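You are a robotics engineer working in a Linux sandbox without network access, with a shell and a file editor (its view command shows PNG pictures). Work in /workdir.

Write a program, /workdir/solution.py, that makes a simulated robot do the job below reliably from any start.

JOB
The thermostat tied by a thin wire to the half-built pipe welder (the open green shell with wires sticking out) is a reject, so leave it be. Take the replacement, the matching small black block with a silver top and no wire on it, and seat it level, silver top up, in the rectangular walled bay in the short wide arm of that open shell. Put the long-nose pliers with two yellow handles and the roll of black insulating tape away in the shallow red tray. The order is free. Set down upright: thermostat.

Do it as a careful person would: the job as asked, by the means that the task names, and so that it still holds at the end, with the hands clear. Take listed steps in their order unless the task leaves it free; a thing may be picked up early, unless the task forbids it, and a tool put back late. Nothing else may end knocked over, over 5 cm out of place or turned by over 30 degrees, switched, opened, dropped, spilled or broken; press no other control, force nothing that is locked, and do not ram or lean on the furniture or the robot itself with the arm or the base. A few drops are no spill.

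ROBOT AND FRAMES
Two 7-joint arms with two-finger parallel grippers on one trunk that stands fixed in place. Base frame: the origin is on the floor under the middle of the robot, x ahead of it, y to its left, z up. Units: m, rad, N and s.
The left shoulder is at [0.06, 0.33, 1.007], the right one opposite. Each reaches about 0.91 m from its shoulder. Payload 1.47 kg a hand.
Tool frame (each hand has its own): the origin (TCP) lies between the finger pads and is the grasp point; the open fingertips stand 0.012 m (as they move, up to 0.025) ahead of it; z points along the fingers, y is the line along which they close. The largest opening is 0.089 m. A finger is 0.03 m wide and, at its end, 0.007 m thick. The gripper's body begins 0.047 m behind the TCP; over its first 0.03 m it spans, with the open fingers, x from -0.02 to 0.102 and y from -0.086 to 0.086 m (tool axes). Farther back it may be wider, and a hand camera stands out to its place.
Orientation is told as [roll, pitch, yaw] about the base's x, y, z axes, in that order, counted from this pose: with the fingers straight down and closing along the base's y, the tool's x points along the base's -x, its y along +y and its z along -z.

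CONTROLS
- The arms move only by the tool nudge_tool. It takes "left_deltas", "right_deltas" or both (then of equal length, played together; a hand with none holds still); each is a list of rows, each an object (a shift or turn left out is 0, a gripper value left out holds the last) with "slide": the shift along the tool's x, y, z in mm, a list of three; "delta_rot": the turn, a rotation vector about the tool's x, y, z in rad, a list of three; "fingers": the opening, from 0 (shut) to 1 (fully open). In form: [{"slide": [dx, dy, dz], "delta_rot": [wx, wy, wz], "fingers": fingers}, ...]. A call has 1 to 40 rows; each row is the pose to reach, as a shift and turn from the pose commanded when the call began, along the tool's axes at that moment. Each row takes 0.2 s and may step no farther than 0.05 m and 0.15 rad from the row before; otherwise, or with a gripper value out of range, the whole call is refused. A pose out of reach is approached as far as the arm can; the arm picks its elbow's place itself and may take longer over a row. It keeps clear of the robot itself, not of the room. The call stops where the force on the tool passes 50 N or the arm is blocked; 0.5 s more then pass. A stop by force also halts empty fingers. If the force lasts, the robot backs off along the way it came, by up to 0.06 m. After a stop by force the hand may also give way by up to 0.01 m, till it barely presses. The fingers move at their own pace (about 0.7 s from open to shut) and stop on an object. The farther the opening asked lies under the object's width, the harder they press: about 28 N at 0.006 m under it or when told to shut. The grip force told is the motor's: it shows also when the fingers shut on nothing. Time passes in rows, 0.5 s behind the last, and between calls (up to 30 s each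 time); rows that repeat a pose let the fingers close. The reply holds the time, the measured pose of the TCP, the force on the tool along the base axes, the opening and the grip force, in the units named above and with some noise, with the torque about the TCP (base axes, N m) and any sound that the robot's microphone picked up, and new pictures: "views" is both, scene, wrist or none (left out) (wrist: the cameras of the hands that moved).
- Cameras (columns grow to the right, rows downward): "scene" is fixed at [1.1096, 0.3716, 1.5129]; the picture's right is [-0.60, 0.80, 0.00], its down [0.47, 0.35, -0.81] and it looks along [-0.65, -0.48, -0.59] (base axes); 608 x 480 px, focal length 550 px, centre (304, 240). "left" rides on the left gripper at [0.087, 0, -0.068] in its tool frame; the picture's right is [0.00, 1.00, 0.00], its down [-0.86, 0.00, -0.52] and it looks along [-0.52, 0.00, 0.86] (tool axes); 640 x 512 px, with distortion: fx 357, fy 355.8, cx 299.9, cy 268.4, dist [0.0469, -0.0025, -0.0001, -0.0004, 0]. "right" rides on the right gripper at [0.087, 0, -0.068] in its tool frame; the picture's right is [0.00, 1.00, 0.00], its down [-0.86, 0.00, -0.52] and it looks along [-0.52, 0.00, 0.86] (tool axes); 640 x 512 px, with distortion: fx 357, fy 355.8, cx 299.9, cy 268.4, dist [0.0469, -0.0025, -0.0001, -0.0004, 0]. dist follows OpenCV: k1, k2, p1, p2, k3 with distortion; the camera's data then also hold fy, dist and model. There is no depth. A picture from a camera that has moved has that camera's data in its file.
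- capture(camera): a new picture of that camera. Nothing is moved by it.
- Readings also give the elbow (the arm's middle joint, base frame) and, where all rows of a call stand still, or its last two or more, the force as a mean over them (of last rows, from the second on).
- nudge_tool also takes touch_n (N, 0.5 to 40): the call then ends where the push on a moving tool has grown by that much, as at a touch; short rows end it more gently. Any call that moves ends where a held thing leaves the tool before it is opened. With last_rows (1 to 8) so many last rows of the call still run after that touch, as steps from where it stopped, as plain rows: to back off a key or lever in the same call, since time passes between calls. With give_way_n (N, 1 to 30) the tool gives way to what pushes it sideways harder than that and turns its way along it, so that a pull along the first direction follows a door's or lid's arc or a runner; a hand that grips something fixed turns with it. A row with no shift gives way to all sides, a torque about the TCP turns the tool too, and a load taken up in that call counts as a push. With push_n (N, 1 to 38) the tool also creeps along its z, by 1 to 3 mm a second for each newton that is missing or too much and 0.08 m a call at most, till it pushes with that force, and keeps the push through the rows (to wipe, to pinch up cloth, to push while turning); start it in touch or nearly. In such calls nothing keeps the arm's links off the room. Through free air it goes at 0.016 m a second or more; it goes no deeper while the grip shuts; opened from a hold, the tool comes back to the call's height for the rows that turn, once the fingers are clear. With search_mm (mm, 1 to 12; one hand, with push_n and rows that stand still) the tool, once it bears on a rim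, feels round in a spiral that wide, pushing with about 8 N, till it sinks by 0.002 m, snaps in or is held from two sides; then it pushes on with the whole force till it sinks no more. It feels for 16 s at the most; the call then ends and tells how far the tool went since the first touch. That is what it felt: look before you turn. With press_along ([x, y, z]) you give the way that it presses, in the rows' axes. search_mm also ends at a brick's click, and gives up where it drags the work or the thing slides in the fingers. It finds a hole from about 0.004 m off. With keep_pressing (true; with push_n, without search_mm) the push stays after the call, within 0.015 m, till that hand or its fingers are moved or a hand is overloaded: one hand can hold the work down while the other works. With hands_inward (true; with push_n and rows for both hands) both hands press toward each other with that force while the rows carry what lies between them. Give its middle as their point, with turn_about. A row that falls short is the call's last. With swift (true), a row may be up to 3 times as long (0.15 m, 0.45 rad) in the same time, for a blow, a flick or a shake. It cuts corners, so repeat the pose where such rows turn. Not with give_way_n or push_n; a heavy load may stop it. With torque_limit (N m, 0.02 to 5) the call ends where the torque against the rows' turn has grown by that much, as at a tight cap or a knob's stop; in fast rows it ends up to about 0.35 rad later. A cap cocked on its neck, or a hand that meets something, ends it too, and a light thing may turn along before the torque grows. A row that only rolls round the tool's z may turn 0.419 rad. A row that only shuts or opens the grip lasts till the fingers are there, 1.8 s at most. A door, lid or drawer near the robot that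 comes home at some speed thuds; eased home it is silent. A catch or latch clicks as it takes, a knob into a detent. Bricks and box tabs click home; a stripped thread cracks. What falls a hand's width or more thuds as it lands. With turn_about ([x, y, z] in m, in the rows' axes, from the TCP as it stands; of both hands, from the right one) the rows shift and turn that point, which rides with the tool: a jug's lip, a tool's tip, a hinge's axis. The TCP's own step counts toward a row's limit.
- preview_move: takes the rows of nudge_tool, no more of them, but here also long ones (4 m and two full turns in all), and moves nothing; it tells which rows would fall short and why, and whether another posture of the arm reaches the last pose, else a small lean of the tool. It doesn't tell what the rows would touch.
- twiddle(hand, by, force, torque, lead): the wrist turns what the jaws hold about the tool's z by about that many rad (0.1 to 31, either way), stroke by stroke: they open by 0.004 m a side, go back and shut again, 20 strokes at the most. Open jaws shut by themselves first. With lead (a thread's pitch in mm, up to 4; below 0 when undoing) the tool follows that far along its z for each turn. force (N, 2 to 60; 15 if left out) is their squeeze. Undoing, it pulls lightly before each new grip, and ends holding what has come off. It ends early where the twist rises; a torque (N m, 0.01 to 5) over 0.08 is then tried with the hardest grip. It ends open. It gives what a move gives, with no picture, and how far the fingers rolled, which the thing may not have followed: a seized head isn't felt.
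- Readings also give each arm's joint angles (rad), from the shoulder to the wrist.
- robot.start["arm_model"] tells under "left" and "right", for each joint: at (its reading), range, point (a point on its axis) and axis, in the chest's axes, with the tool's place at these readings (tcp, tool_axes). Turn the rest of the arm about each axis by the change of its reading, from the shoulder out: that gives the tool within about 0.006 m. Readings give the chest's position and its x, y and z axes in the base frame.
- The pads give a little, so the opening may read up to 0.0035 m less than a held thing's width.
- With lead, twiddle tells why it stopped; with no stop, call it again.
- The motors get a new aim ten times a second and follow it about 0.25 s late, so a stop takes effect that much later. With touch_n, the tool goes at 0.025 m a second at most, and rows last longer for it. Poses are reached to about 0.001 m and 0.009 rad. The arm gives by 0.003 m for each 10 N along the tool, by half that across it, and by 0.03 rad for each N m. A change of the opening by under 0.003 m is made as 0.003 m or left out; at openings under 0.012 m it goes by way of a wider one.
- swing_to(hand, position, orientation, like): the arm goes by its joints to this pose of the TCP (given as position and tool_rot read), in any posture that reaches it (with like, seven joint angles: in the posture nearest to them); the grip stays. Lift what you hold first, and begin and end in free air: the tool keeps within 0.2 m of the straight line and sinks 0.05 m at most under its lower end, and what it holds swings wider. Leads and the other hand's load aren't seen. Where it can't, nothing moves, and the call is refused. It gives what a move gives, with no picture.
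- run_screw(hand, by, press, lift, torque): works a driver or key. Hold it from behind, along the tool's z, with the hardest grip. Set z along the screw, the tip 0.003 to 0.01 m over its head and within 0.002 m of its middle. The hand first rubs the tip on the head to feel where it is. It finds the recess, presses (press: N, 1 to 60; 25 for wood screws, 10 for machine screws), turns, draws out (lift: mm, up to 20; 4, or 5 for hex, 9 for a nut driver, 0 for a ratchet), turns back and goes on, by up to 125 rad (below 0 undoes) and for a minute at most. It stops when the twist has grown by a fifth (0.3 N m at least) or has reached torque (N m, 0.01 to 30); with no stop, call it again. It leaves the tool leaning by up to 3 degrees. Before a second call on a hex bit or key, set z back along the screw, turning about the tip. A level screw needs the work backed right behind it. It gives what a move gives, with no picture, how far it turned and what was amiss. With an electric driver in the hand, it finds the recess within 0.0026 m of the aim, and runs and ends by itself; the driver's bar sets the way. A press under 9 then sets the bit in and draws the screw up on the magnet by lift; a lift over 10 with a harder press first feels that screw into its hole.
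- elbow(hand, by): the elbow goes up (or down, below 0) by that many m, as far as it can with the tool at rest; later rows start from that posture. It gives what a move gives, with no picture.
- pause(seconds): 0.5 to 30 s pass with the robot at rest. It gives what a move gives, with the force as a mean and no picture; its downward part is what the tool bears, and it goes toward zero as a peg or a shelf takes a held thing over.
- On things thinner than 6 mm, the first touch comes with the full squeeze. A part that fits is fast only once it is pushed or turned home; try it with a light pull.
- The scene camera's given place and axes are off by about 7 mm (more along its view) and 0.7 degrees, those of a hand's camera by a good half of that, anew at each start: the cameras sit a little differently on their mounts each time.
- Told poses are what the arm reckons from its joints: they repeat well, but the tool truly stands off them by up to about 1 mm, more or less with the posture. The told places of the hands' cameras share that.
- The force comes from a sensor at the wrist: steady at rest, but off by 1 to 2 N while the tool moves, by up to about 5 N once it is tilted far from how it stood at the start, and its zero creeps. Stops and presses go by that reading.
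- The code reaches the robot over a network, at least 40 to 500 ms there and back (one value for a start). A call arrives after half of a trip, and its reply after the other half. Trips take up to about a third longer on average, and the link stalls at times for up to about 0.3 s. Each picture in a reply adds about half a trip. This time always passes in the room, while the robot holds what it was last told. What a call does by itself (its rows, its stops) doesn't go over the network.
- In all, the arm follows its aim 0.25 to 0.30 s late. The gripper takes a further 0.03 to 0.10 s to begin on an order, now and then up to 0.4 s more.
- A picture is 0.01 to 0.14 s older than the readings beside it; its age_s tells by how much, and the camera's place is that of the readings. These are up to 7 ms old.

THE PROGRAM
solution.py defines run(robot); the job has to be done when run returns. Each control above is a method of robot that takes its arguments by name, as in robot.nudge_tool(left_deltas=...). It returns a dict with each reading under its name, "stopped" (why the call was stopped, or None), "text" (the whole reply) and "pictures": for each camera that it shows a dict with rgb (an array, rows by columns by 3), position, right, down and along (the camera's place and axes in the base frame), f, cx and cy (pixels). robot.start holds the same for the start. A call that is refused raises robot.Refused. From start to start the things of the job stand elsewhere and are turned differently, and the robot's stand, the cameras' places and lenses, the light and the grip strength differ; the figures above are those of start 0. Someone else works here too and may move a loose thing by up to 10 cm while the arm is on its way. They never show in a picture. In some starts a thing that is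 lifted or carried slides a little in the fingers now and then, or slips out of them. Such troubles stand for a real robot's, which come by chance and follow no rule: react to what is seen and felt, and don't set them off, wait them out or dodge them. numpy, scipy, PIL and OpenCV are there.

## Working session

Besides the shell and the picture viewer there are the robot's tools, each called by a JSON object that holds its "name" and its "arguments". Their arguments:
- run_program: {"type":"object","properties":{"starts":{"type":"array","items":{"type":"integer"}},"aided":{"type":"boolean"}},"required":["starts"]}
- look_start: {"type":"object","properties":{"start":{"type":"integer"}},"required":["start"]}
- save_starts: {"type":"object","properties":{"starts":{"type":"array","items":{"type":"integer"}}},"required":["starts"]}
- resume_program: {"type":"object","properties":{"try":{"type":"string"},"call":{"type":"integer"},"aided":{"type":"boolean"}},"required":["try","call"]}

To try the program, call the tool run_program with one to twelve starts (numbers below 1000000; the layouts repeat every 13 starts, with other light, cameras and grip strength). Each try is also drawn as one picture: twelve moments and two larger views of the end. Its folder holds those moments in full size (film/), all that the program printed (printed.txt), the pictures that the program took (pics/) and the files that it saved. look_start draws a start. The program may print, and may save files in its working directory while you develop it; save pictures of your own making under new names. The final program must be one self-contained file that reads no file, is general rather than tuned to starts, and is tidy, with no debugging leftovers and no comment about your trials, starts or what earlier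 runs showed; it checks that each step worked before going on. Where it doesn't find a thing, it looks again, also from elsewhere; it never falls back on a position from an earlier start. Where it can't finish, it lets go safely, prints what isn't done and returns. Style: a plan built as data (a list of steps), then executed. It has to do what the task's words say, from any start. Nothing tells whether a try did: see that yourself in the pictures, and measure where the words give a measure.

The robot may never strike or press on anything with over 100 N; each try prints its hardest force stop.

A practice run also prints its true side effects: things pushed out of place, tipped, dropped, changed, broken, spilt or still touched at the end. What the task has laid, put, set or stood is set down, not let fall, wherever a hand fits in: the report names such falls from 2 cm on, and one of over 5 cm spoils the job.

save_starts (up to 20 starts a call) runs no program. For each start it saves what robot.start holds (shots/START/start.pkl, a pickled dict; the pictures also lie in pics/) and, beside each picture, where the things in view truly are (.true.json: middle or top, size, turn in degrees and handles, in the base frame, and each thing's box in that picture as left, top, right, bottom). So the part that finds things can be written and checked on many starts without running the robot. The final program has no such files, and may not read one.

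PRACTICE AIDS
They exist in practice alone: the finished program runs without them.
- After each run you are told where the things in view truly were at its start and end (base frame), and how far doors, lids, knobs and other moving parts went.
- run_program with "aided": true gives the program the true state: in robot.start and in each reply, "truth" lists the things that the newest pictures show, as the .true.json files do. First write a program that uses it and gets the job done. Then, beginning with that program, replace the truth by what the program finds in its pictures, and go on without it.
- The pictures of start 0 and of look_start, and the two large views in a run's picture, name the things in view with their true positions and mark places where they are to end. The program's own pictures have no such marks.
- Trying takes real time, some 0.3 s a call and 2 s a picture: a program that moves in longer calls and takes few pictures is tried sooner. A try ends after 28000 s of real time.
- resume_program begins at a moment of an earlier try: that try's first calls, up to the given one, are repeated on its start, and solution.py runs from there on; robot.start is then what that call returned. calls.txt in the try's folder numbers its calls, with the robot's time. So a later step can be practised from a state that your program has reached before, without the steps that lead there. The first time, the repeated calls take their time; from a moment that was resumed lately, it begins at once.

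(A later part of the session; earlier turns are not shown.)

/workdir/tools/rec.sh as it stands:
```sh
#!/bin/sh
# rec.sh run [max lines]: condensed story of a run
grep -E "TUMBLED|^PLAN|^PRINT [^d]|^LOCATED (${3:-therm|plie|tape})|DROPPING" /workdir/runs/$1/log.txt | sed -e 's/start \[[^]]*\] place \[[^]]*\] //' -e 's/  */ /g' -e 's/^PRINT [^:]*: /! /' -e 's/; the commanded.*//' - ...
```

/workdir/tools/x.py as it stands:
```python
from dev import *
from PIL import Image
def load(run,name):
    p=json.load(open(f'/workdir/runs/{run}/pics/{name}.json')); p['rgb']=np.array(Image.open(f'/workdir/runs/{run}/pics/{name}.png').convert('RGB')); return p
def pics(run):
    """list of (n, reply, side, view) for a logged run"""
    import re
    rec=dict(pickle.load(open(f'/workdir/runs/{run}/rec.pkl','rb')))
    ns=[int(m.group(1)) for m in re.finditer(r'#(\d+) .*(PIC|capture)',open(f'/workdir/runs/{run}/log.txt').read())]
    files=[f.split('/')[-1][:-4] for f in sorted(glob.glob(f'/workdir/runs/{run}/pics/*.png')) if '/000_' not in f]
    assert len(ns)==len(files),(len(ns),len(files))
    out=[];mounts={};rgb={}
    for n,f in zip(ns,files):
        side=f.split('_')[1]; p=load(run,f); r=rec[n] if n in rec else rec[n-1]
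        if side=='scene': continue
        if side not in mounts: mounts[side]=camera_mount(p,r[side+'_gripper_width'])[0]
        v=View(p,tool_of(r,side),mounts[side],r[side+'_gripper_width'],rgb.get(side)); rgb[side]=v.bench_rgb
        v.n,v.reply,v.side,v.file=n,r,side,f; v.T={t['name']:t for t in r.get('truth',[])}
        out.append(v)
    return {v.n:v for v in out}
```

{"name": "run_program", "arguments": {"starts": [208,211,212,213,216,217,209,215]}}

```text
start 208: the program ran to its end; ended at 230 s after 66 calls; force stops 0; side effects: none; picture: runs/027_start208/film.png
truly, at the start (base frame, m): spare thermostat middle [0.547, -0.009, 0.815], turned 158.0 degrees; thermostat bay of the half-built welder top [0.532, 0.179, 0.802], turned -73.0 degrees; long-nose pliers middle [0.569, -0.096, 0.805], turned -162.0 degrees; thermostat tray middle [0.74, -0.25, 0.822], turned -75.0 degrees; insulating tape middle [0.558, -0.48, 0.809], turned -174.0 degrees; cord brown core middle [0.561, 0.157, 0.822]; finished welder flex middle [0.656, -0.392, 0.808]; long-nose pliers moving arm middle [0.549, -0.125, 0.805], turned to 0.0 degrees (shut 0.0, open -14.0); short red lamp lead middle [0.564, 0.197, 0.826]; black lamp link middle [0.555, 0.181, 0.813]; short lead sleeve middle [0.569, 0.205, 0.829], turned -23.0 degrees; half-built pipe welder middle [0.539, 0.172, 0.82], turned -73.0 degrees; rubber band middle [0.541, 0.245, 0.822]; long red lamp lead middle [0.602, 0.166, 0.825]; cord blue core middle [0.609, 0.148, 0.822]; splice sleeve middle [0.618, 0.163, 0.826], turned -23.0 degrees
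truly, at the end (base frame, m): spare thermostat middle [0.531, 0.181, 0.817], turned 103.0 degrees; thermostat bay of the half-built welder top [0.532, 0.179, 0.802], turned -73.0 degrees; long-nose pliers middle [0.733, -0.23, 0.81], turned -138.0 degrees; thermostat tray middle [0.745, -0.257, 0.817], turned -75.0 degrees; insulating tape middle [0.788, -0.259, 0.816], turned 171.0 degrees; bubble wrap middle [0.544, 0.447, 0.813], its own corners [[0.548, 0.401, 0.819], [0.512, 0.469, 0.822], [0.505, 0.464, 0.808], [0.542, 0.401, 0.808]], 39% lying open; wrapped heating plate middle [0.545, 0.454, 0.811], turned 118.0 degrees; steel stand foot middle [0.572, 0.373, 0.809], turned -63.0 degrees; taped sheet of dot stickers middle [0.487, 0.36, 0.768], its own corners [[0.477, 0.38, 0.748], [0.477, 0.34, 0.748], [0.498, 0.34, 0.788], [0.498, 0.38, 0.788]], 53% lying open; bubble wrap middle [0.538, 0.272, 0.82], its own corners [[0.542, 0.319, 0.817], [0.562, 0.245, 0.827], [0.58, 0.233, 0.826], [0.55, 0.315, 0.809]], 44% lying open; flat heat sink middle [0.618, 0.408, 0.808], turned 36.0 degrees; smoothing paddle middle [0.616, 0.424, 0.82], turned 44.0 degrees; wide sleeve middle [0.593, 0.344, 0.801], turned -33.0 degrees; rubber band middle [0.541, 0.245, 0.822]; solder wire middle [0.644, 0.375, 0.82]; bossed heat sink middle [0.633, 0.374, 0.809], turned 45.0 degrees
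truly, parts that move: long-nose pliers moving arm turns from 0 (shut) to -14 (open) degrees: 0 at the start, -14 to 0 on the way, 0 at the end; meter mode key slides from 0 (shut) to 2 (open) mm: -0 at the start, -0 to -0 on the way, -0 at the end; meter hold key slides from 0 (shut) to 2 (open) mm: -0 at the start, -0 to -0 on the way, -0 at the end; finished welder dial turns from 0 (shut) to 240 (open) degrees: 0 at the start, 0 to 0 on the way, 0 at the end
done: seat the spare thermostat in the shell's bay
done: put the insulating tape in the red tray
done: put the long-nose pliers in the red tray

start 211: the program ran to its end; ended at 303 s after 97 calls; force stops 0; side effects: none; picture: runs/027_start211/film.png
truly, at the start (base frame, m): spare thermostat middle [0.609, -0.002, 0.815], turned 71.0 degrees; thermostat bay of the half-built welder top [0.582, 0.229, 0.802], turned -73.0 degrees; long-nose pliers middle [0.642, -0.078, 0.805], turned -178.0 degrees; thermostat tray middle [0.768, -0.172, 0.817], turned -91.0 degrees; insulating tape middle [0.629, -0.291, 0.809], turned 126.0 degrees; cord brown core middle [0.611, 0.207, 0.822]; short red lamp lead middle [0.614, 0.248, 0.826]; half-built pipe welder middle [0.589, 0.222, 0.82], turned -73.0 degrees; rubber band middle [0.591, 0.295, 0.822]; short lead sleeve middle [0.619, 0.255, 0.829], turned -23.0 degrees; bubble wrap middle [0.588, 0.322, 0.82], its own corners [[0.592, 0.369, 0.817], [0.612, 0.295, 0.827], [0.63, 0.283, 0.826], [0.6, 0.365, 0.809]], 44% lying open; long red lamp lead middle [0.652, 0.216, 0.825]; cord blue core middle [0.659, 0.197, 0.823]; splice sleeve middle [0.668, 0.213, 0.827], turned -23.0 degrees; taped sheet of dot stickers middle [0.532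, 0.305, 0.754], its own corners [[0.518, 0.34, 0.72], [0.518, 0.27, 0.72], [0.548, 0.27, 0.788], [0.548, 0.34, 0.788]], 46% lying open; thermostat capillary middle [0.653, 0.263, 0.823]
truly, at the end (base frame, m): spare thermostat middle [0.582, 0.23, 0.817], turned 106.0 degrees; thermostat bay of the half-built welder top [0.582, 0.229, 0.802], turned -73.0 degrees; long-nose pliers middle [0.764, -0.152, 0.809], turned -153.0 degrees; thermostat tray middle [0.769, -0.172, 0.815], turned -92.0 degrees; insulating tape middle [0.799, -0.195, 0.813], turned 154.0 degrees; taped sheet of dot stickers middle [0.537, 0.411, 0.768], its own corners [[0.527, 0.431, 0.748], [0.527, 0.391, 0.748], [0.548, 0.391, 0.788], [0.548, 0.431, 0.788]], 53% lying open; bubble wrap middle [0.588, 0.322, 0.82], its own corners [[0.592, 0.369, 0.817], [0.612, 0.295, 0.827], [0.63, 0.283, 0.826], [0.6, 0.365, 0.809]], 44% lying open; steel stand foot middle [0.622, 0.423, 0.809], turned -63.0 degrees; rubber band middle [0.591, 0.295, 0.822]; wide sleeve middle [0.643, 0.394, 0.801], turned -33.0 degrees; half-built pipe welder middle [0.589, 0.222, 0.82], turned -73.0 degrees; taped sheet of dot stickers middle [0.532, 0.305, 0.754], its own corners [[0.518, 0.34, 0.72], [0.518, 0.27, 0.72], [0.548, 0.27, 0.788], [0.548, 0.34, 0.788]], 46% lying open; flat heat sink middle [0.668, 0.458, 0.808], turned 36.0 degrees; short lead sleeve middle [0.619, 0.255, 0.829], turned -23.0 degrees; short red lamp lead middle [0.614, 0.248, 0.826]; smoothing paddle middle [0.666, 0.474, 0.82], turned 44.0 degrees
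truly, parts that move: long-nose pliers moving arm turns from 0 (shut) to -14 (open) degrees: 0 at the start, -14 to 0 on the way, 0 at the end
seat the spare thermostat in the shell's bay: the left arm stopped in row 6 (left hand): the held thing left the tool; the commanded pose is now the measured one; looking again
put the long-nose pliers in the red tray: the right arm stopped in row 7 (right hand): the held thing left the tool; the commanded pose is now the measured one; looking again
put the long-nose pliers in the red tray: the right arm stopped in row 6 (right hand): the held thing left the tool; the commanded pose is now the measured one; looking again
done: seat the spare thermostat in the shell's bay
done: put the insulating tape in the red tray
done: put the long-nose pliers in the red tray

start 212: the program ran to its end; ended at 227 s after 66 calls; force stops 0; side effects: none; picture: runs/027_start212/film.png
truly, at the start (base frame, m): spare thermostat middle [0.66, 0.03, 0.815], turned 73.0 degrees; thermostat bay of the half-built welder top [0.632, 0.279, 0.802], turned -73.0 degrees; long-nose pliers middle [0.692, -0.028, 0.805], turned -178.0 degrees; thermostat tray middle [0.818, -0.122, 0.817], turned -91.0 degrees; insulating tape middle [0.676, -0.203, 0.809], turned -59.0 degrees; cord brown core middle [0.661, 0.257, 0.822]; black lamp link middle [0.655, 0.281, 0.813]; short red lamp lead middle [0.665, 0.297, 0.826]; half-built pipe welder middle [0.639, 0.272, 0.82], turned -73.0 degrees; short lead sleeve middle [0.669, 0.305, 0.829], turned -23.0 degrees; rubber band middle [0.641, 0.345, 0.822]; long red lamp lead middle [0.702, 0.266, 0.825]; cord blue core middle [0.709, 0.247, 0.823]; bubble wrap middle [0.638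, 0.372, 0.82], its own corners [[0.642, 0.419, 0.817], [0.662, 0.345, 0.827], [0.68, 0.333, 0.826], [0.65, 0.415, 0.809]], 44% lying open; splice sleeve middle [0.718, 0.263, 0.827], turned -23.0 degrees; cord grommet middle [0.716, 0.156, 0.808], turned -76.0 degrees
truly, at the end (base frame, m): spare thermostat middle [0.631, 0.28, 0.817], turned 104.0 degrees; thermostat bay of the half-built welder top [0.632, 0.279, 0.802], turned -73.0 degrees; long-nose pliers middle [0.809, -0.11, 0.809], turned -147.0 degrees; thermostat tray middle [0.817, -0.122, 0.815], turned -92.0 degrees; insulating tape middle [0.86, -0.137, 0.813], turned -60.0 degrees; bubble wrap middle [0.638, 0.372, 0.82], its own corners [[0.642, 0.419, 0.817], [0.662, 0.345, 0.827], [0.68, 0.333, 0.826], [0.65, 0.415, 0.809]], 44% lying open; taped sheet of dot stickers middle [0.587, 0.46, 0.768], its own corners [[0.577, 0.48, 0.748], [0.577, 0.44, 0.748], [0.598, 0.44, 0.788], [0.598, 0.48, 0.788]], 53% lying open; rubber band middle [0.641, 0.345, 0.822]; bubble wrap middle [0.644, 0.546, 0.813], its own corners [[0.648, 0.501, 0.819], [0.612, 0.569, 0.822], [0.605, 0.564, 0.808], [0.642, 0.501, 0.808]], 39% lying open; wrapped heating plate middle [0.645, 0.554, 0.811], turned 118.0 degrees; steel stand foot middle [0.672, 0.473, 0.809], turned -63.0 degrees; taped sheet of dot stickers middle [0.582, 0.355, 0.754], its own corners [[0.568, 0.39, 0.72], [0.568, 0.32, 0.72], [0.598, 0.32, 0.788], [0.598, 0.39, 0.788]], 46% lying open; half-built pipe welder middle [0.639, 0.272, 0.82], turned -73.0 degrees; short lead sleeve middle [0.669, 0.305, 0.829], turned -23.0 degrees; short red lamp lead middle [0.665, 0.297, 0.826]; wide sleeve middle [0.693, 0.444, 0.801], turned -33.0 degrees
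truly, parts that move: long-nose pliers moving arm turns from 0 (shut) to -14 (open) degrees: 0 at the start, -14 to 0 on the way, 0 at the end; finished welder dial turns from 0 (shut) to 240 (open) degrees: 0 at the start, 0 to 0 on the way, 0 at the end
done: seat the spare thermostat in the shell's bay
done: put the insulating tape in the red tray
done: put the long-nose pliers in the red tray

start 213: the program ran to its end; ended at 230 s after 66 calls; force stops 0; side effects: none; picture: runs/027_start213/film.png
truly, at the start (base frame, m): spare thermostat middle [0.547, -0.008, 0.815], turned -51.0 degrees; thermostat bay of the half-built welder top [0.532, 0.229, 0.802], turned -73.0 degrees; long-nose pliers middle [0.592, -0.078, 0.805], turned -178.0 degrees; thermostat tray middle [0.718, -0.172, 0.817], turned -91.0 degrees; insulating tape middle [0.563, -0.238, 0.809], turned -92.0 degrees; long-nose pliers moving arm middle [0.565, -0.1, 0.805], turned to 0.0 degrees (shut 0.0, open -14.0); cord brown core middle [0.561, 0.207, 0.822]; short red lamp lead middle [0.565, 0.247, 0.826]; short lead sleeve middle [0.569, 0.255, 0.829], turned -23.0 degrees; half-built pipe welder middle [0.539, 0.222, 0.82], turned -73.0 degrees; finished welder flex middle [0.655, -0.346, 0.805]; long red lamp lead middle [0.602, 0.216, 0.825]; rubber band middle [0.541, 0.295, 0.822]; cord blue core middle [0.609, 0.197, 0.823]; splice sleeve middle [0.618, 0.213, 0.827], turned -23.0 degrees; cord grommet middle [0.616, 0.106, 0.808], turned -76.0 degrees
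truly, at the end (base frame, m): spare thermostat middle [0.532, 0.227, 0.817], turned -76.0 degrees; thermostat bay of the half-built welder top [0.532, 0.229, 0.802], turned -73.0 degrees; long-nose pliers middle [0.711, -0.153, 0.809], turned -150.0 degrees; thermostat tray middle [0.717, -0.172, 0.815], turned -92.0 degrees; insulating tape middle [0.755, -0.19, 0.813], turned -154.0 degrees; bubble wrap middle [0.538, 0.322, 0.82], its own corners [[0.542, 0.369, 0.817], [0.562, 0.295, 0.827], [0.58, 0.283, 0.826], [0.55, 0.365, 0.809]], 44% lying open; taped sheet of dot stickers middle [0.487, 0.41, 0.768], its own corners [[0.477, 0.43, 0.748], [0.477, 0.39, 0.748], [0.498, 0.39, 0.788], [0.498, 0.43, 0.788]], 53% lying open; rubber band middle [0.541, 0.295, 0.822]; half-built pipe welder middle [0.539, 0.222, 0.82], turned -73.0 degrees; solder wire middle [0.644, 0.425, 0.82]; short lead sleeve middle [0.569, 0.255, 0.829], turned -23.0 degrees; short red lamp lead middle [0.565, 0.247, 0.826]; taped sheet of dot stickers middle [0.482, 0.305, 0.754], its own corners [[0.468, 0.34, 0.72], [0.468, 0.27, 0.72], [0.498, 0.27, 0.788], [0.498, 0.34, 0.788]], 46% lying open; thermostat capillary middle [0.603, 0.263, 0.823]; black lamp link middle [0.556, 0.231, 0.814]; finished welder flex middle [0.655, -0.345, 0.805]
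truly, parts that move: long-nose pliers moving arm turns from 0 (shut) to -14 (open) degrees: 0 at the start, -14 to 0 on the way, 0 at the end; finished welder dial turns from 0 (shut) to 240 (open) degrees: 0 at the start, 0 to 0 on the way, 0 at the end
done: seat the spare thermostat in the shell's bay
done: put the insulating tape in the red tray
done: put the long-nose pliers in the red tray

start 216: the program ran to its end; ended at 442 s after 153 calls; force stops 0; side effects: none; picture: runs/027_start216/film.png
truly, at the start (base frame, m): spare thermostat middle [0.578, -0.063, 0.815], turned 166.0 degrees; thermostat bay of the half-built welder top [0.582, 0.179, 0.802], turned -73.0 degrees; long-nose pliers middle [0.642, -0.128, 0.805], turned -178.0 degrees; thermostat tray middle [0.779, -0.251, 0.819], turned -79.0 degrees; insulating tape middle [0.62, -0.349, 0.81], turned 102.0 degrees; cord brown core middle [0.611, 0.157, 0.822]; short red lamp lead middle [0.614, 0.197, 0.826]; half-built pipe welder middle [0.589, 0.172, 0.82], turned -73.0 degrees; rubber band middle [0.591, 0.245, 0.822]; short lead sleeve middle [0.619, 0.205, 0.829], turned -23.0 degrees; bubble wrap middle [0.588, 0.272, 0.82], its own corners [[0.592, 0.319, 0.817], [0.612, 0.245, 0.827], [0.63, 0.233, 0.826], [0.6, 0.315, 0.809]], 44% lying open; long red lamp lead middle [0.652, 0.166, 0.825]; cord blue core middle [0.659, 0.147, 0.823]; splice sleeve middle [0.668, 0.163, 0.827], turned -23.0 degrees; thermostat capillary middle [0.653, 0.213, 0.823]; taped sheet of dot stickers middle [0.532, 0.255, 0.754], its own corners [[0.518, 0.29, 0.72], [0.518, 0.22, 0.72], [0.548, 0.22, 0.788], [0.548, 0.29, 0.788]], 46% lying open
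truly, at the end (base frame, m): spare thermostat middle [0.582, 0.179, 0.817], turned 104.0 degrees; thermostat bay of the half-built welder top [0.582, 0.179, 0.802], turned -73.0 degrees; long-nose pliers middle [0.778, -0.236, 0.809], turned -145.0 degrees; thermostat tray middle [0.786, -0.26, 0.815], turned -76.0 degrees; insulating tape middle [0.829, -0.258, 0.814], turned 120.0 degrees; rubber band middle [0.586, 0.471, 0.814]; bubble wrap middle [0.594, 0.446, 0.813], its own corners [[0.598, 0.401, 0.819], [0.562, 0.469, 0.822], [0.555, 0.464, 0.808], [0.592, 0.401, 0.808]], 39% lying open; wrapped heating plate middle [0.595, 0.454, 0.811], turned 118.0 degrees; taped sheet of dot stickers middle [0.537, 0.36, 0.768], its own corners [[0.527, 0.38, 0.748], [0.527, 0.34, 0.748], [0.548, 0.34, 0.788], [0.548, 0.38, 0.788]], 53% lying open; steel stand foot middle [0.622, 0.373, 0.809], turned -63.0 degrees; bubble wrap middle [0.588, 0.272, 0.82], its own corners [[0.592, 0.319, 0.817], [0.612, 0.245, 0.827], [0.63, 0.233, 0.826], [0.6, 0.315, 0.809]], 44% lying open; flat heat sink middle [0.65, 0.485, 0.808], turned 45.0 degrees; rubber band middle [0.591, 0.245, 0.822]; flat heat sink middle [0.668, 0.408, 0.808], turned 36.0 degrees; wide sleeve middle [0.643, 0.344, 0.801], turned -33.0 degrees; smoothing paddle middle [0.666, 0.424, 0.82], turned 44.0 degrees
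truly, parts that move: long-nose pliers moving arm turns from 0 (shut) to -14 (open) degrees: 0 at the start, -14 to 0 on the way, -4.7 at the end; finished welder dial turns from 0 (shut) to 240 (open) degrees: 0 at the start, 0 to 0 on the way, 0 at the end
put the long-nose pliers in the red tray: the right arm stopped in row 4 (right hand): the held thing left the tool; the commanded pose is now the measured one; looking again
put the long-nose pliers in the red tray: the right arm stopped in row 4 (right hand): the held thing left the tool; the commanded pose is now the measured one; looking again
put the long-nose pliers in the red tray: the right arm stopped in row 5 (right hand): the held thing left the tool; the commanded pose is now the measured one; looking again
put the long-nose pliers in the red tray: the right arm stopped in row 7 (right hand): the held thing left the tool; the commanded pose is now the measured one; looking again
put the long-nose pliers in the red tray: the right arm stopped in row 3 (right hand): the held thing left the tool; the commanded pose is now the measured one; looking again
put the long-nose pliers in the red tray: the right arm stopped in row 6 (right hand): the held thing left the tool; the commanded pose is now the measured one; looking again
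done: seat the spare thermostat in the shell's bay
done: put the insulating tape in the red tray
done: put the long-nose pliers in the red tray

start 217: the program ran to its end; ended at 618 s after 210 calls; force stops 0; side effects: welder cover was pushed out of place; thermostat tray was pushed out of place; picture: runs/027_start217/film.png
truly, at the start (base frame, m): spare thermostat middle [0.58, -0.03, 0.815], turned -165.0 degrees; thermostat bay of the half-built welder top [0.582, 0.229, 0.802], turned -73.0 degrees; long-nose pliers middle [0.642, -0.078, 0.805], turned -178.0 degrees; thermostat tray middle [0.778, -0.219, 0.82], turned -14.0 degrees; insulating tape middle [0.599, -0.28, 0.809], turned 18.0 degrees; cord brown core middle [0.611, 0.207, 0.822]; black lamp link middle [0.605, 0.231, 0.813]; short red lamp lead middle [0.615, 0.247, 0.826]; short lead sleeve middle [0.619, 0.255, 0.829], turned -23.0 degrees; half-built pipe welder middle [0.589, 0.222, 0.82], turned -73.0 degrees; long red lamp lead middle [0.652, 0.216, 0.825]; cord blue core middle [0.659, 0.197, 0.823]; rubber band middle [0.591, 0.295, 0.822]; cord grommet middle [0.666, 0.106, 0.808], turned -76.0 degrees; splice sleeve middle [0.668, 0.213, 0.827], turned -23.0 degrees; thermostat capillary middle [0.653, 0.263, 0.823]
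truly, at the end (base frame, m): spare thermostat middle [0.581, 0.229, 0.817], turned 105.0 degrees; thermostat bay of the half-built welder top [0.582, 0.229, 0.802], turned -73.0 degrees; long-nose pliers middle [0.857, -0.187, 0.817], turned -151.0 degrees; thermostat tray middle [0.859, -0.196, 0.821], turned -31.0 degrees; insulating tape middle [0.864, -0.145, 0.816], turned -129.0 degrees; bubble wrap middle [0.594, 0.496, 0.813], its own corners [[0.598, 0.451, 0.819], [0.562, 0.519, 0.822], [0.555, 0.514, 0.808], [0.592, 0.451, 0.808]], 39% lying open; taped sheet of dot stickers middle [0.537, 0.41, 0.768], its own corners [[0.527, 0.43, 0.748], [0.527, 0.39, 0.748], [0.548, 0.39, 0.788], [0.548, 0.43, 0.788]], 53% lying open; bubble wrap middle [0.588, 0.322, 0.82], its own corners [[0.592, 0.369, 0.817], [0.612, 0.295, 0.827], [0.63, 0.283, 0.826], [0.6, 0.365, 0.809]], 44% lying open; steel stand foot middle [0.622, 0.423, 0.809], turned -63.0 degrees; rubber band middle [0.591, 0.295, 0.822]; wide sleeve middle [0.643, 0.394, 0.801], turned -33.0 degrees; half-built pipe welder middle [0.589, 0.222, 0.82], turned -73.0 degrees; taped sheet of dot stickers middle [0.532, 0.305, 0.754], its own corners [[0.518, 0.34, 0.72], [0.518, 0.27, 0.72], [0.548, 0.27, 0.788], [0.548, 0.34, 0.788]], 46% lying open; flat heat sink middle [0.668, 0.458, 0.808], turned 36.0 degrees; short lead sleeve middle [0.619, 0.255, 0.829], turned -23.0 degrees; short red lamp lead middle [0.615, 0.247, 0.826]
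truly, parts that move: long-nose pliers moving arm turns from 0 (shut) to -14 (open) degrees: 0 at the start, -14 to 0 on the way, 0 at the end; finished welder dial turns from 0 (shut) to 240 (open) degrees: 0 at the start, 0 to 0 on the way, 0 at the end
seat the spare thermostat in the shell's bay: the fingers did not close on the thermostat; looking again
put the long-nose pliers in the red tray: the tape has slid too far in the fingers; looking again
put the long-nose pliers in the red tray: there is no room for the pair of pliers in the tray
put the long-nose pliers in the red tray: the tape has slid too far in the fingers; looking again
put the long-nose pliers in the red tray: the tape has slid too far in the fingers; looking again
put the long-nose pliers in the red tray: the tray is no longer where it was; looking again
done: seat the spare thermostat in the shell's bay
done: put the insulating tape in the red tray
done: put the long-nose pliers in the red tray

start 209: the program ran to its end; ended at 293 s after 82 calls; force stops 0; side effects: none; picture: runs/027_start209/film.png
truly, at the start (base frame, m): spare thermostat middle [0.586, -0.013, 0.815], turned 55.0 degrees; thermostat bay of the half-built welder top [0.582, 0.229, 0.802], turned -73.0 degrees; long-nose pliers middle [0.642, -0.078, 0.805], turned -178.0 degrees; thermostat tray middle [0.8, -0.188, 0.818], turned -1.0 degrees; insulating tape middle [0.721, -0.316, 0.813], turned 125.0 degrees; cord brown core middle [0.611, 0.207, 0.822]; short red lamp lead middle [0.615, 0.247, 0.826]; short lead sleeve middle [0.619, 0.255, 0.829], turned -23.0 degrees; half-built pipe welder middle [0.589, 0.222, 0.82], turned -73.0 degrees; rubber band middle [0.591, 0.295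, 0.822]; long red lamp lead middle [0.652, 0.216, 0.825]; cord blue core middle [0.659, 0.197, 0.823]; cord grommet middle [0.666, 0.106, 0.808], turned -76.0 degrees; splice sleeve middle [0.668, 0.213, 0.827], turned -23.0 degrees; long-nose pliers moving arm middle [0.615, -0.1, 0.805], turned to 0.0 degrees (shut 0.0, open -14.0); bubble wrap middle [0.588, 0.322, 0.82], its own corners [[0.592, 0.369, 0.817], [0.612, 0.295, 0.827], [0.63, 0.283, 0.826], [0.6, 0.365, 0.809]], 44% lying open
truly, at the end (base frame, m): spare thermostat middle [0.581, 0.23, 0.817], turned 103.0 degrees; thermostat bay of the half-built welder top [0.582, 0.229, 0.802], turned -73.0 degrees; long-nose pliers middle [0.798, -0.185, 0.814], turned -121.0 degrees; thermostat tray middle [0.8, -0.188, 0.818], turned -1.0 degrees; insulating tape middle [0.781, -0.149, 0.815], turned 63.0 degrees; bubble wrap middle [0.594, 0.496, 0.813], its own corners [[0.598, 0.451, 0.819], [0.562, 0.519, 0.822], [0.555, 0.514, 0.808], [0.592, 0.451, 0.808]], 39% lying open; taped sheet of dot stickers middle [0.537, 0.41, 0.768], its own corners [[0.527, 0.43, 0.748], [0.527, 0.39, 0.748], [0.548, 0.39, 0.788], [0.548, 0.43, 0.788]], 53% lying open; bubble wrap middle [0.588, 0.322, 0.82], its own corners [[0.592, 0.369, 0.817], [0.612, 0.295, 0.827], [0.63, 0.283, 0.826], [0.6, 0.365, 0.809]], 44% lying open; steel stand foot middle [0.622, 0.423, 0.809], turned -63.0 degrees; rubber band middle [0.591, 0.295, 0.822]; wide sleeve middle [0.643, 0.394, 0.801], turned -33.0 degrees; half-built pipe welder middle [0.589, 0.222, 0.82], turned -73.0 degrees; taped sheet of dot stickers middle [0.532, 0.305, 0.754], its own corners [[0.518, 0.34, 0.72], [0.518, 0.27, 0.72], [0.548, 0.27, 0.788], [0.548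, 0.34, 0.788]], 46% lying open; flat heat sink middle [0.668, 0.458, 0.808], turned 36.0 degrees; short lead sleeve middle [0.619, 0.255, 0.829], turned -23.0 degrees; short red lamp lead middle [0.615, 0.247, 0.826]
truly, parts that move: long-nose pliers moving arm turns from 0 (shut) to -14 (open) degrees: 0 at the start, -14 to 0 on the way, 0 at the end; finished welder dial turns from 0 (shut) to 240 (open) degrees: 0 at the start, 0 to 0 on the way, 0 at the end
seat the spare thermostat in the shell's bay: the left arm stopped in row 6 (left hand): the held thing left the tool; the commanded pose is now the measured one; looking again
seat the spare thermostat in the shell's bay: the left arm stopped in row 6 (left hand): the held thing left the tool; the commanded pose is now the measured one; looking again
done: seat the spare thermostat in the shell's bay
done: put the insulating tape in the red tray
done: put the long-nose pliers in the red tray

start 215: the program ran to its end; ended at 284 s after 88 calls; force stops 0; side effects: none; picture: runs/027_start215/film.png
truly, at the start (base frame, m): spare thermostat middle [0.633, -0.05, 0.815], turned 75.0 degrees; thermostat bay of the half-built welder top [0.582, 0.179, 0.802], turned -73.0 degrees; long-nose pliers middle [0.731, -0.138, 0.805], turned -4.0 degrees; thermostat tray middle [0.768, -0.224, 0.817], turned -92.0 degrees; insulating tape middle [0.602, -0.255, 0.809], turned -144.0 degrees; cord brown core middle [0.611, 0.157, 0.822]; short red lamp lead middle [0.614, 0.197, 0.826]; half-built pipe welder middle [0.589, 0.172, 0.82], turned -73.0 degrees; short lead sleeve middle [0.619, 0.205, 0.829], turned -23.0 degrees; rubber band middle [0.591, 0.245, 0.822]; long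 red lamp lead middle [0.652, 0.166, 0.825]; bubble wrap middle [0.588, 0.272, 0.82], its own corners [[0.592, 0.319, 0.817], [0.612, 0.245, 0.827], [0.63, 0.233, 0.826], [0.6, 0.315, 0.809]], 44% lying open; cord blue core middle [0.659, 0.147, 0.823]; splice sleeve middle [0.668, 0.163, 0.827], turned -23.0 degrees; thermostat capillary middle [0.653, 0.213, 0.823]; cord grommet middle [0.666, 0.056, 0.808], turned -76.0 degrees
truly, at the end (base frame, m): spare thermostat middle [0.581, 0.18, 0.817], turned 104.0 degrees; thermostat bay of the half-built welder top [0.582, 0.179, 0.802], turned -73.0 degrees; long-nose pliers middle [0.775, -0.243, 0.809], turned 34.0 degrees; thermostat tray middle [0.767, -0.224, 0.815], turned -91.0 degrees; insulating tape middle [0.731, -0.199, 0.813], turned 140.0 degrees; rubber band middle [0.586, 0.471, 0.814]; bubble wrap middle [0.594, 0.446, 0.813], its own corners [[0.598, 0.401, 0.819], [0.562, 0.469, 0.822], [0.555, 0.464, 0.808], [0.592, 0.401, 0.808]], 39% lying open; wrapped heating plate middle [0.595, 0.454, 0.811], turned 118.0 degrees; taped sheet of dot stickers middle [0.537, 0.36, 0.768], its own corners [[0.527, 0.38, 0.748], [0.527, 0.34, 0.748], [0.548, 0.34, 0.788], [0.548, 0.38, 0.788]], 53% lying open; steel stand foot middle [0.622, 0.373, 0.809], turned -63.0 degrees; bubble wrap middle [0.588, 0.272, 0.82], its own corners [[0.592, 0.319, 0.817], [0.612, 0.245, 0.827], [0.63, 0.233, 0.826], [0.6, 0.315, 0.809]], 44% lying open; flat heat sink middle [0.65, 0.485, 0.808], turned 45.0 degrees; bare heating plate middle [0.615, 0.6, 0.809], turned -4.0 degrees; rubber band middle [0.591, 0.245, 0.822]; flat heat sink middle [0.668, 0.408, 0.808], turned 36.0 degrees; wide sleeve middle [0.643, 0.344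, 0.801], turned -33.0 degrees
truly, parts that move: long-nose pliers moving arm turns from 0 (shut) to -14 (open) degrees: 0 at the start, -14 to 0 on the way, 0 at the end
seat the spare thermostat in the shell's bay: the thermostat is no longer where it was; looking again
done: seat the spare thermostat in the shell's bay
done: put the insulating tape in the red tray
done: put the long-nose pliers in the red tray
```

```bash
cd /workdir && tools/rec.sh 027_start217 80 'therm|pair|tape|tray'; cat tools/lg.sh
```

```text
L thermostat [580.9 -29.6 800.6 0. 15.2] 
PLAN thermostat left Bay cost 2.7 pads [ 0. 0. 26.] open 16 lean -0>0 tilt 0>0 gaps pick 20.9 place 3.2 body 2.2 4.0s
! the fingers did not close on the thermostat
L thermostat [593.7 47.2 800.5 0. 14.5] 
PLAN thermostat left Bay cost 3.2 pads [ 0. 0. 26.] open 16 lean -0>0 tilt 0>0 gaps pick 37.8 place 2.8 body 2.0 4.3s
L thermostat [580.9 227.9 802.7 0. 104.1] 
L tray [ 777.4 -220.2 804. 2.8 165.9] 
L tape [ 598.8 -280.1 798.9 0.4 -0. ] 
PLAN tape right Tray cost 10.7 pads [ 0. 0. 13.8] open 78 lean 19>20 tilt 0>3 gaps pick 74.0 place 5.0 body 7.2 7.8s
L tray [ 878.8 -210.8 803.8 2.9 173.5] 
 TUMBLED tape match 0.14 at [ 810.7 -62. 829. 73.1 -112.7] 8.3s 
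 TUMBLED tape match 0.44 at [ 796.8 -342.5 841.4 87.9 -173.8] 3.1s 
 TUMBLED tape match 0.27 at [ 808.1 -366.5 827.2 25.7 54.4] 7.6s 
L tape [ 908.9 -201.3 804.6 3.1 0. ] 
L tray [ 878.6 -210.7 803.2 3. 173.5] 
L pair of pliers [667.7 -85. 799.9 0.1 2.2] 
L tape [ 909.4 -201.6 803.8 2.5 0. ] 
PLAN tape right Tray cost 50.8 pads [ 0. 0. 11.] open 78 lean 42>41 tilt 3>3 gaps pick 7.8 place 15.0 body 18.0 3.1s
PLAN tape right Tray cost 50.8 pads [ 0. 0. 11.] open 78 lean 42>41 tilt 3>3 gaps pick 7.8 place 15.0 body 18.0 10.2s
L tray [ 879.7 -207.3 803.6 2.8 171.5] 
L pair of pliers [667.6 -85.3 799.9 0.1 2.1] 
L tape [ 870.3 -191.3 811. 9.5 0. ] 
PLAN tape right Tray cost 47.7 pads [ 0. 0. 11.] open 78 lean 36>35 tilt 9>3 gaps pick 20.0 place 5.4 body 6.0 3.3s
PLAN tape right Tray cost 47.7 pads [ 0. 0. 11.] open 78 lean 36>35 tilt 9>3 gaps pick 20.0 place 5.4 body 6.0 10.8s
! the tape has slid too far in the fingers
L tray [ 881.8 -204.8 802.9 2.1 170.5] 
L pair of pliers [667.7 -85.3 799.9 0.1 2. ] 
! there is no room for the pair of pliers in the tray
L thermostat [581. 227.9 802.7 0. 104.2] 
L tray [ 882. -204.8 802.7 2.1 170.5] 
L tape [ 905.3 -199.5 806.7 3.4 0.2] 
L tray [ 881.9 -204.8 803. 2.1 170.5] 
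L pair of pliers [667.5 -84.9 799.9 0.1 2.1] 
L tape [ 905.6 -199.7 806.5 4.3 0.4] 
PLAN tape right Tray cost 48.7 pads [ 0. 0. 11.] open 78 lean 41>35 tilt 4>2 gaps pick 13.4 place 7.6 body 8.4 4.3s
PLAN tape right Tray cost 48.7 pads [ 0. 0. 11.] open 78 lean 41>35 tilt 4>2 gaps pick 13.4 place 7.6 body 8.4 13.7s
L tray [ 885.5 -206. 803.9 6.2 167.1] 
L pair of pliers [667.8 -85.1 799.9 0.1 2.1] 
L tape [ 863.3 -191. 810.3 6.7 -0.2] 
PLAN tape right Tray cost 29.5 pads [ 0. 0. 11.] open 78 lean 36>37 tilt 7>4 gaps pick 5.4 place 1.0 body 11.0 4.7s
PLAN tape right Tray cost 29.5 pads [ 0. 0. 11.] open 78 lean 36>37 tilt 7>4 gaps pick 5.4 place 1.0 body 11.0 13.8s
! the tape has slid too far in the fingers
L tray [ 880.1 -205.3 805.3 3.3 161.8] 
L pair of pliers [667.6 -85.1 799.9 0.1 2.1] 
L tape [ 861.1 -188.9 807.3 3. 0. ] 
PLAN tape right Tray cost 28.3 pads [ 0. 0. 13.8] open 78 lean 52>48 tilt 3>6 gaps pick 5.8 place 1.0 body 8.0 4.4s
PLAN tape right Tray cost 28.3 pads [ 0. 0. 13.8] open 78 lean 52>48 tilt 3>6 gaps pick 5.8 place 1.0 body 8.0 11.9s
! the tape has slid too far in the fingers
L tray [ 867.7 -202.4 805.3 3.4 156.2] 
L pair of pliers [667.5 -84.8 799.9 0.1 2.1] 
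L tape [ 859.1 -187.1 809.8 3.9 -0.1] 
PLAN tape right Tray cost 24.5 pads [ 0. 0. 13.8] open 78 lean 53>49 tilt 4>3 gaps pick 6.7 place 1.0 body 5.4 7.0s
PLAN tape right Tray cost 24.5 pads [ 0. 0. 13.8] open 78 lean 53>49 tilt 4>3 gaps pick 6.7 place 1.0 body 5.4 13.4s
! the tray is no longer where it was
L tray [ 866.9 -197.8 805.3 3.7 153.6] 
L pair of pliers [667.9 -85.1 799.9 0.1 2.1] 
L thermostat [580.7 228. 802.7 0. 104.3] 
L tray [ 866.9 -197.6 805.8 3.7 153.6] 
L tape [ 858.5 -188.8 808.3 3.4 0. ] 
L tray [ 866.9 -197.2 805.6 3.6 153.5] 
L pair of pliers [667.9 -85.2 799.9 0.1 2. ] 
L tape [ 857.3 -187.8 811. 2.5 -0.1] 
PLAN tape right Tray cost 21.8 pads [ 0. 0. 13.8] open 78 lean 42>43 tilt 2>3 gaps pick 6.6 place 1.0 body 7.6 6.1s
PLAN tape right Tray cost 21.8 pads [ 0. 0. 13.8] open 78 lean 42>43 tilt 2>3 gaps pick 6.6 place 1.0 body 7.6 13.0s
L tray [ 861.7 -196.5 805.6 3.8 150.3] 
L pair of pliers [667.8 -85.1 799.9 0.1 2. ] 
PLAN pair of pliers right Tray cost 5.0 pads [-62. 0. 4.5] open 61 lean 21>19 tilt 0>4 gaps pick 123.1 place 5.8 body 4.2 2.8s
L tray [ 857.8 -197.1 805.3 3.9 148.5] 
L pair of pliers [ 883. -182.8 809.7 8.7 29.2] 
L thermostat [581.1 228.1 802.4 0.1 104.2] 
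L tray [ 858.4 -197. 806.3 3.8 148.5] 
L tape [ 864.8 -143.6 805.6 3.2 0.1] 
L tray [ 858.2 -197.1 805.6 3.8 148.4] 
L pair of pliers [ 883.1 -182.9 808. 9.2 29.1] 
#!/bin/sh
# lg.sh run from to
awk -v a=$2 -v b=$3 '/^  #/{n=substr($1,2)+0} n>=a&&n<=b' runs/$1/log.txt | sed -e 's/ q \[[^]]*\] el [0-9.]*//' -e 's/nudge //' -e 's/stopped in row \([0-9]*\) ([a-z]* hand): /STOP \1 /' -e 's/the force on the tool changed.*/touch/' | cut -c1-${4:-170}
```

View /workdir/runs/027_start217/film.png

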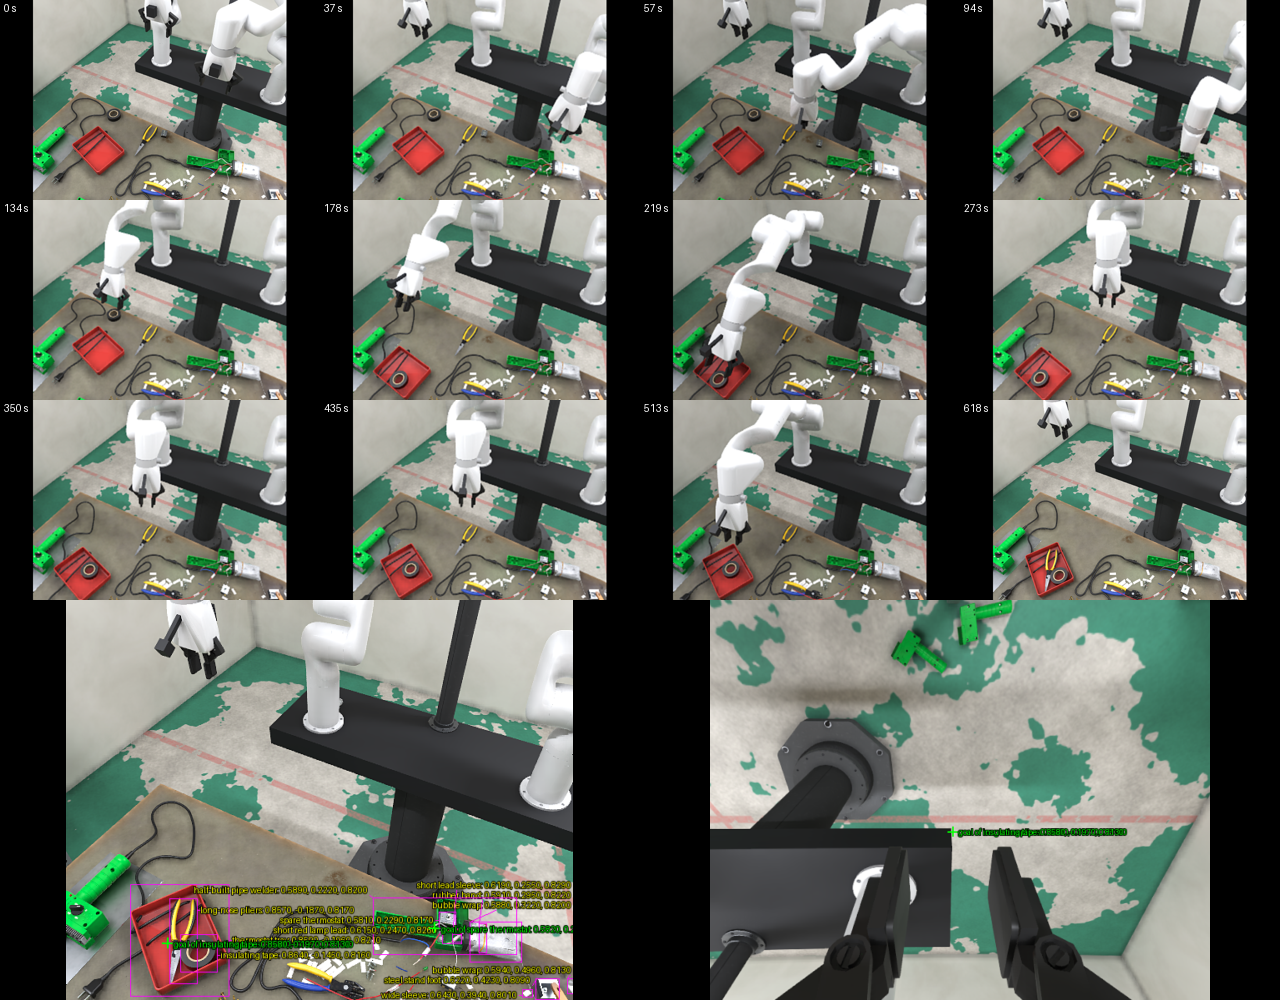

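```bash
cd /workdir && grep -n "PLAN tape" runs/027_start217/log.txt | head -2 | cut -c1-300; awk '/PLAN tape/{f=1} f{print; c++} c>45{exit}' runs/027_start217/log.txt | sed -e 's/ q \[[^]]*\] el [0-9.]*//' | cut -c1-220; ls runs/027_start217 runs/027_start217/pics | head -60
```

```text
76:PLAN tape right Tray cost 10.7 pads [ 0.   0.  13.8] open 78 lean 19>20 tilt 0>3 start [ 598.8 -280.1  798.9    0.4   -0. ] place [ 762.5 -181.3  804.3    2.8  -44.1] gaps pick 74.0 place 5.0 body 7.2 7.8s
134:PLAN tape right Tray cost 50.8 pads [ 0.  0. 11.] open 78 lean 42>41 tilt 3>3 start [ 909.4 -201.6  803.8    2.5    0. ] place [ 868.  -197.9  805.9    3.2    8.5] gaps pick 7.8 place 15.0 body 18.0 3.1s
PLAN tape right Tray cost 10.7 pads [ 0.   0.  13.8] open 78 lean 19>20 tilt 0>3 start [ 598.8 -280.1  798.9    0.4   -0. ] place [ 762.5 -181.3  804.3    2.8  -44.1] gaps pick 74.0 place 5.0 body 7.2 7.8s
  #34 134.1 nudge r n=4 [0.5925, -0.2807, 0.8856] w 0.0783 0.0 F [-0.4, 0.2, 0.4]  PIC 
    refit tape support 0.99 moved [ -0.6  -0.2  -0.9 -12.1 -16.8   0. ] 
  #35 135.2 nudge r n=2 [0.5996, -0.2797, 0.8616] w 0.0783 0.0 F [-0.3, 0.6, 0.2]   
  #36 137.2 nudge r n=7 [0.5992, -0.2803, 0.8306] w 0.0783 0.1 F [0.1, 0.4, 0.3] touch  
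  #37 139.1 nudge r n=1 [0.5994, -0.2803, 0.831] w 0.0605 27.0 F [0.1, 0.3, 0.5]   
  #38 141.5 nudge r n=8 [0.5989, -0.2803, 0.8804] w 0.0605 27.9 F [-0.2, 0.4, -0.4]  PIC 
    held tape support 0.96 moved [ 0.3 -0.1  0.4 -0.  43.6 -0.2] at [ 597.4 -280.6  847.9    1.2    0. ] 0.1s 
  #39 144.4 nudge r n=11 [0.7637, -0.1789, 0.8795] w 0.0605 27.3 F [-0.2, 0.7, -0.7]  PIC 
    held tape support 0.96 moved [ 0.1 -0.2  0.3 -0.2  2.  -0. ] at [ 762.8 -180.1  847.3    2.8  -43.8] 0.1s 
    refit tray support 0.98 moved [ 0.   0.3  0.3  0.2 10.4  0.9] 
  #40 147.1 nudge r n=9 [0.7628, -0.1794, 0.8468] w 0.0605 27.4 F [-0.2, 0.5, -0.4] touch  
  #41 149.3 nudge r n=8 [0.7633, -0.1802, 0.837] w 0.0605 27.5 F [-0.7, 0.3, 2.4] touch  
SET DOWN tape off [ 0.2  0.4  0.3  2.5 -0.3 -6. ] tips 7.4
  #42 150.3 nudge r n=1 [0.763, -0.1803, 0.8356] w 0.0655 0.1 F [-0.1, 0.4, 0.0]   
  #43 151.8 nudge r n=4 [0.7633, -0.1806, 0.8842] w 0.0655 0.0 F [-0.2, 0.8, -0.4]   
  #44 154.2 nudge r n=9 [0.719, -0.2292, 0.9956] w 0.0357 0.1 F [-0.1, 0.3, 0.3]  PIC 
    spot tray r=0.03 0.1s
    spot tray r=0.13 0.6s 0.72*0.70 [ 879.8 -211.6  803.5    1.7  173.7] 0.67*0.51 [ 900.1 -234.9  800.1    0.7   83.9] 0.65*0.37 [ 904.6 -194.6  800.     0.    83.8]
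  #45 156.5 nudge r n=4 [0.8, -0.223, 0.987] w 0.0357 0.2 F [-0.5, 0.2, 0.6]  PIC 
    spot tray r=0.03 0.2s 0.98*0.99 [ 878.8 -210.8  803.8    2.9  173.5]
    spot tape r=0.025 0.0s
LOCATED tray [ 878.8 -210.8  803.8    2.9  173.5] 
  #46 158.3 nudge r n=4 [0.7035, -0.194, 0.9446] w 0.0357 0.1 F [0.1, 0.0, 0.3]  PIC 
    spot tape r=0.03 0.1s
    spot tape r=0.13 0.0s
  #47 159.9 nudge r n=4 [0.7018, -0.195, 1.05] w 0.0357 0.1 F [0.0, 0.0, 0.4]  PIC 
    spot tape r=0.2 0.2s
  #48 161.7 nudge r n=5 [0.6488, -0.2052, 0.9277] w 0.0357 0.0 F [0.1, 0.6, 0.8]  PIC 
  #49 163.4 nudge r n=5 [0.7042, -0.1941, 0.9655] w 0.0357 0.0 F [-0.3, 0.5, 0.5]  PIC 
  #50 164.7 nudge r n=3 [0.6913, -0.1346, 0.9656] w 0.0357 0.0 F [0.0, 0.2, 0.6]  PIC 
    TUMBLED tape match 0.14 at [ 810.7  -62.   829.    73.1 -112.7] 8.3s 
    TUMBLED tape match 0.44 at [ 796.8 -342.5  841.4   87.9 -173.8] 3.1s 
  #51 178.1 nudge r n=7 [0.6823, -0.3492, 0.9282] w 0.0357 0.0 F [0.1, 0.2, 1.2]  PIC 
  #52 179.8 nudge r n=5 [0.738, -0.3504, 0.9654] w 0.0357 0.1 F [-0.3, 0.4, 0.5]  PIC 
  #53 181.2 nudge r n=3 [0.7356, -0.4103, 0.9652] w 0.0357 0.1 F [-0.2, 0.3, 0.4]  PIC 
    TUMBLED tape match 0.27 at [ 808.1 -366.5  827.2   25.7   54.4] 7.6s 
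  #54 191.3 nudge r n=9 [0.5631, -0.2918, 1.2005] w 0.0357 0.0 F [0.2, 0.6, 0.4]  PIC 
    spot tape r=0.25 0.2s 0.93*1.00 [ 911.4 -200.   804.1    3.7    0. ]
  #55 194.5 nudge r n=11 [0.8293, -0.2125, 0.9318] w 0.0357 0.0 F [-0.2, 0.2, 1.0]  PIC 
    spot tape r=0.03 0.1s 0.97*0.98 [ 908.9 -201.3  804.6    3.1    0. ]
  #56 195.9 nudge r n=3 [0.8206, -0.1531, 0.9325] w 0.0357 0.1 F [-0.1, 0.4, 0.7]  PIC 
    aslant tape support 0.98 at [ 909.1 -201.4  805.7    1.6   -0.1] 3.2s 
    spot tray r=0.025 0.2s 0.93*0.98 [ 878.4 -211.   803.1    3.2  173.4]
LOCATED tape [ 908.9 -201.3  804.6    3.1    0. ] 
  #57 200.8 nudge r n=4 [0.7986, -0.2229, 0.987] w 0.0357 0.1 F [0.3, 0.6, 0.5]  PIC 
runs/027_start217:
calls.txt
film
film.png
log.txt
pics
printed.txt
rec.pkl
solution.py

runs/027_start217/pics:
000_left.json
000_left.png
000_right.json
000_right.png
000_scene.json
000_scene.png
003_right.json
003_right.png
007_left.json
007_left.png
008_left.json
008_left.png
010_left.json
010_left.png
012_left.json
012_left.png
019_left.json
019_left.png
020_left.json
020_left.png
022_left.json
022_left.png
023_left.json
023_left.png
024_left.json
024_left.png
029_left.json
029_left.png
031_left.json
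031_left.png
040_left.json
040_left.png
041_left.json
041_left.png
043_left.json
043_left.png
046_right.json
046_right.png
047_right.json
047_right.png
048_right.json
048_right.png
053_right.json
053_right.png
055_right.json
055_right.png
061_right.json
061_right.png
062_right.json
```

```bash
cd /workdir/tools && cat sh.py; python sh.py 027_start217 1 2 31 39 44 45; sed -n 28,50p ../runs/027_start217/calls.txt | cut -c1-200; ls ../runs/027_start217/film
```

```text
from x import *
# sh.py run scale cols n...   (n or n:x0,y0,w,h)
run,sc,cols=sys.argv[1],float(sys.argv[2]),int(sys.argv[3]); V=pics(run); ims=[]
for a in sys.argv[4:]:
    n,*box=a.split(":"); n=str(min(V,key=lambda k:abs(k-int(n)))); im=V[int(n)].rgb[:,:,::-1].astype(np.uint8); k=sc
    if box:
        x,y,w=map(int,box[0].split(',')); im=im[y:y+int(w*.8),x:x+w]; k=sc*640/w
    im=cv2.resize(im,(int(640*sc),int(512*sc)),interpolation=cv2.INTER_CUBIC if k>1 else cv2.INTER_AREA); cv2.putText(im,n,(4,16),0,0.6,(0,255,255),2); ims.append(im)
while len(ims)%cols: ims.append(0*ims[0])
cv2.imwrite('/workdir/view/a.png',np.vstack([np.hstack(ims[i:i+cols]) for i in range(0,len(ims),cols)]))
28 105.2 s nudge_tool
29 110.8 s nudge_tool
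30 112.4 s nudge_tool
31 118.8 s nudge_tool
32 122.6 s nudge_tool
33 124.7 s nudge_tool
34 134.1 s nudge_tool
35 135.2 s nudge_tool
36 137.2 s nudge_tool
37 139.1 s nudge_tool
38 141.5 s nudge_tool
39 144.4 s nudge_tool
40 147.1 s nudge_tool
41 149.3 s nudge_tool
42 150.3 s nudge_tool
43 151.8 s nudge_tool
44 154.2 s nudge_tool
45 156.5 s nudge_tool
46 158.3 s nudge_tool
47 159.9 s nudge_tool
48 161.7 s nudge_tool
49 163.4 s nudge_tool
50 164.7 s nudge_tool
00_0s.png
01_37s.png
02_57s.png
03_94s.png
04_134s.png
05_178s.png
06_219s.png
07_273s.png
08_350s.png
09_435s.png
10_513s.png
11_618s.png
```

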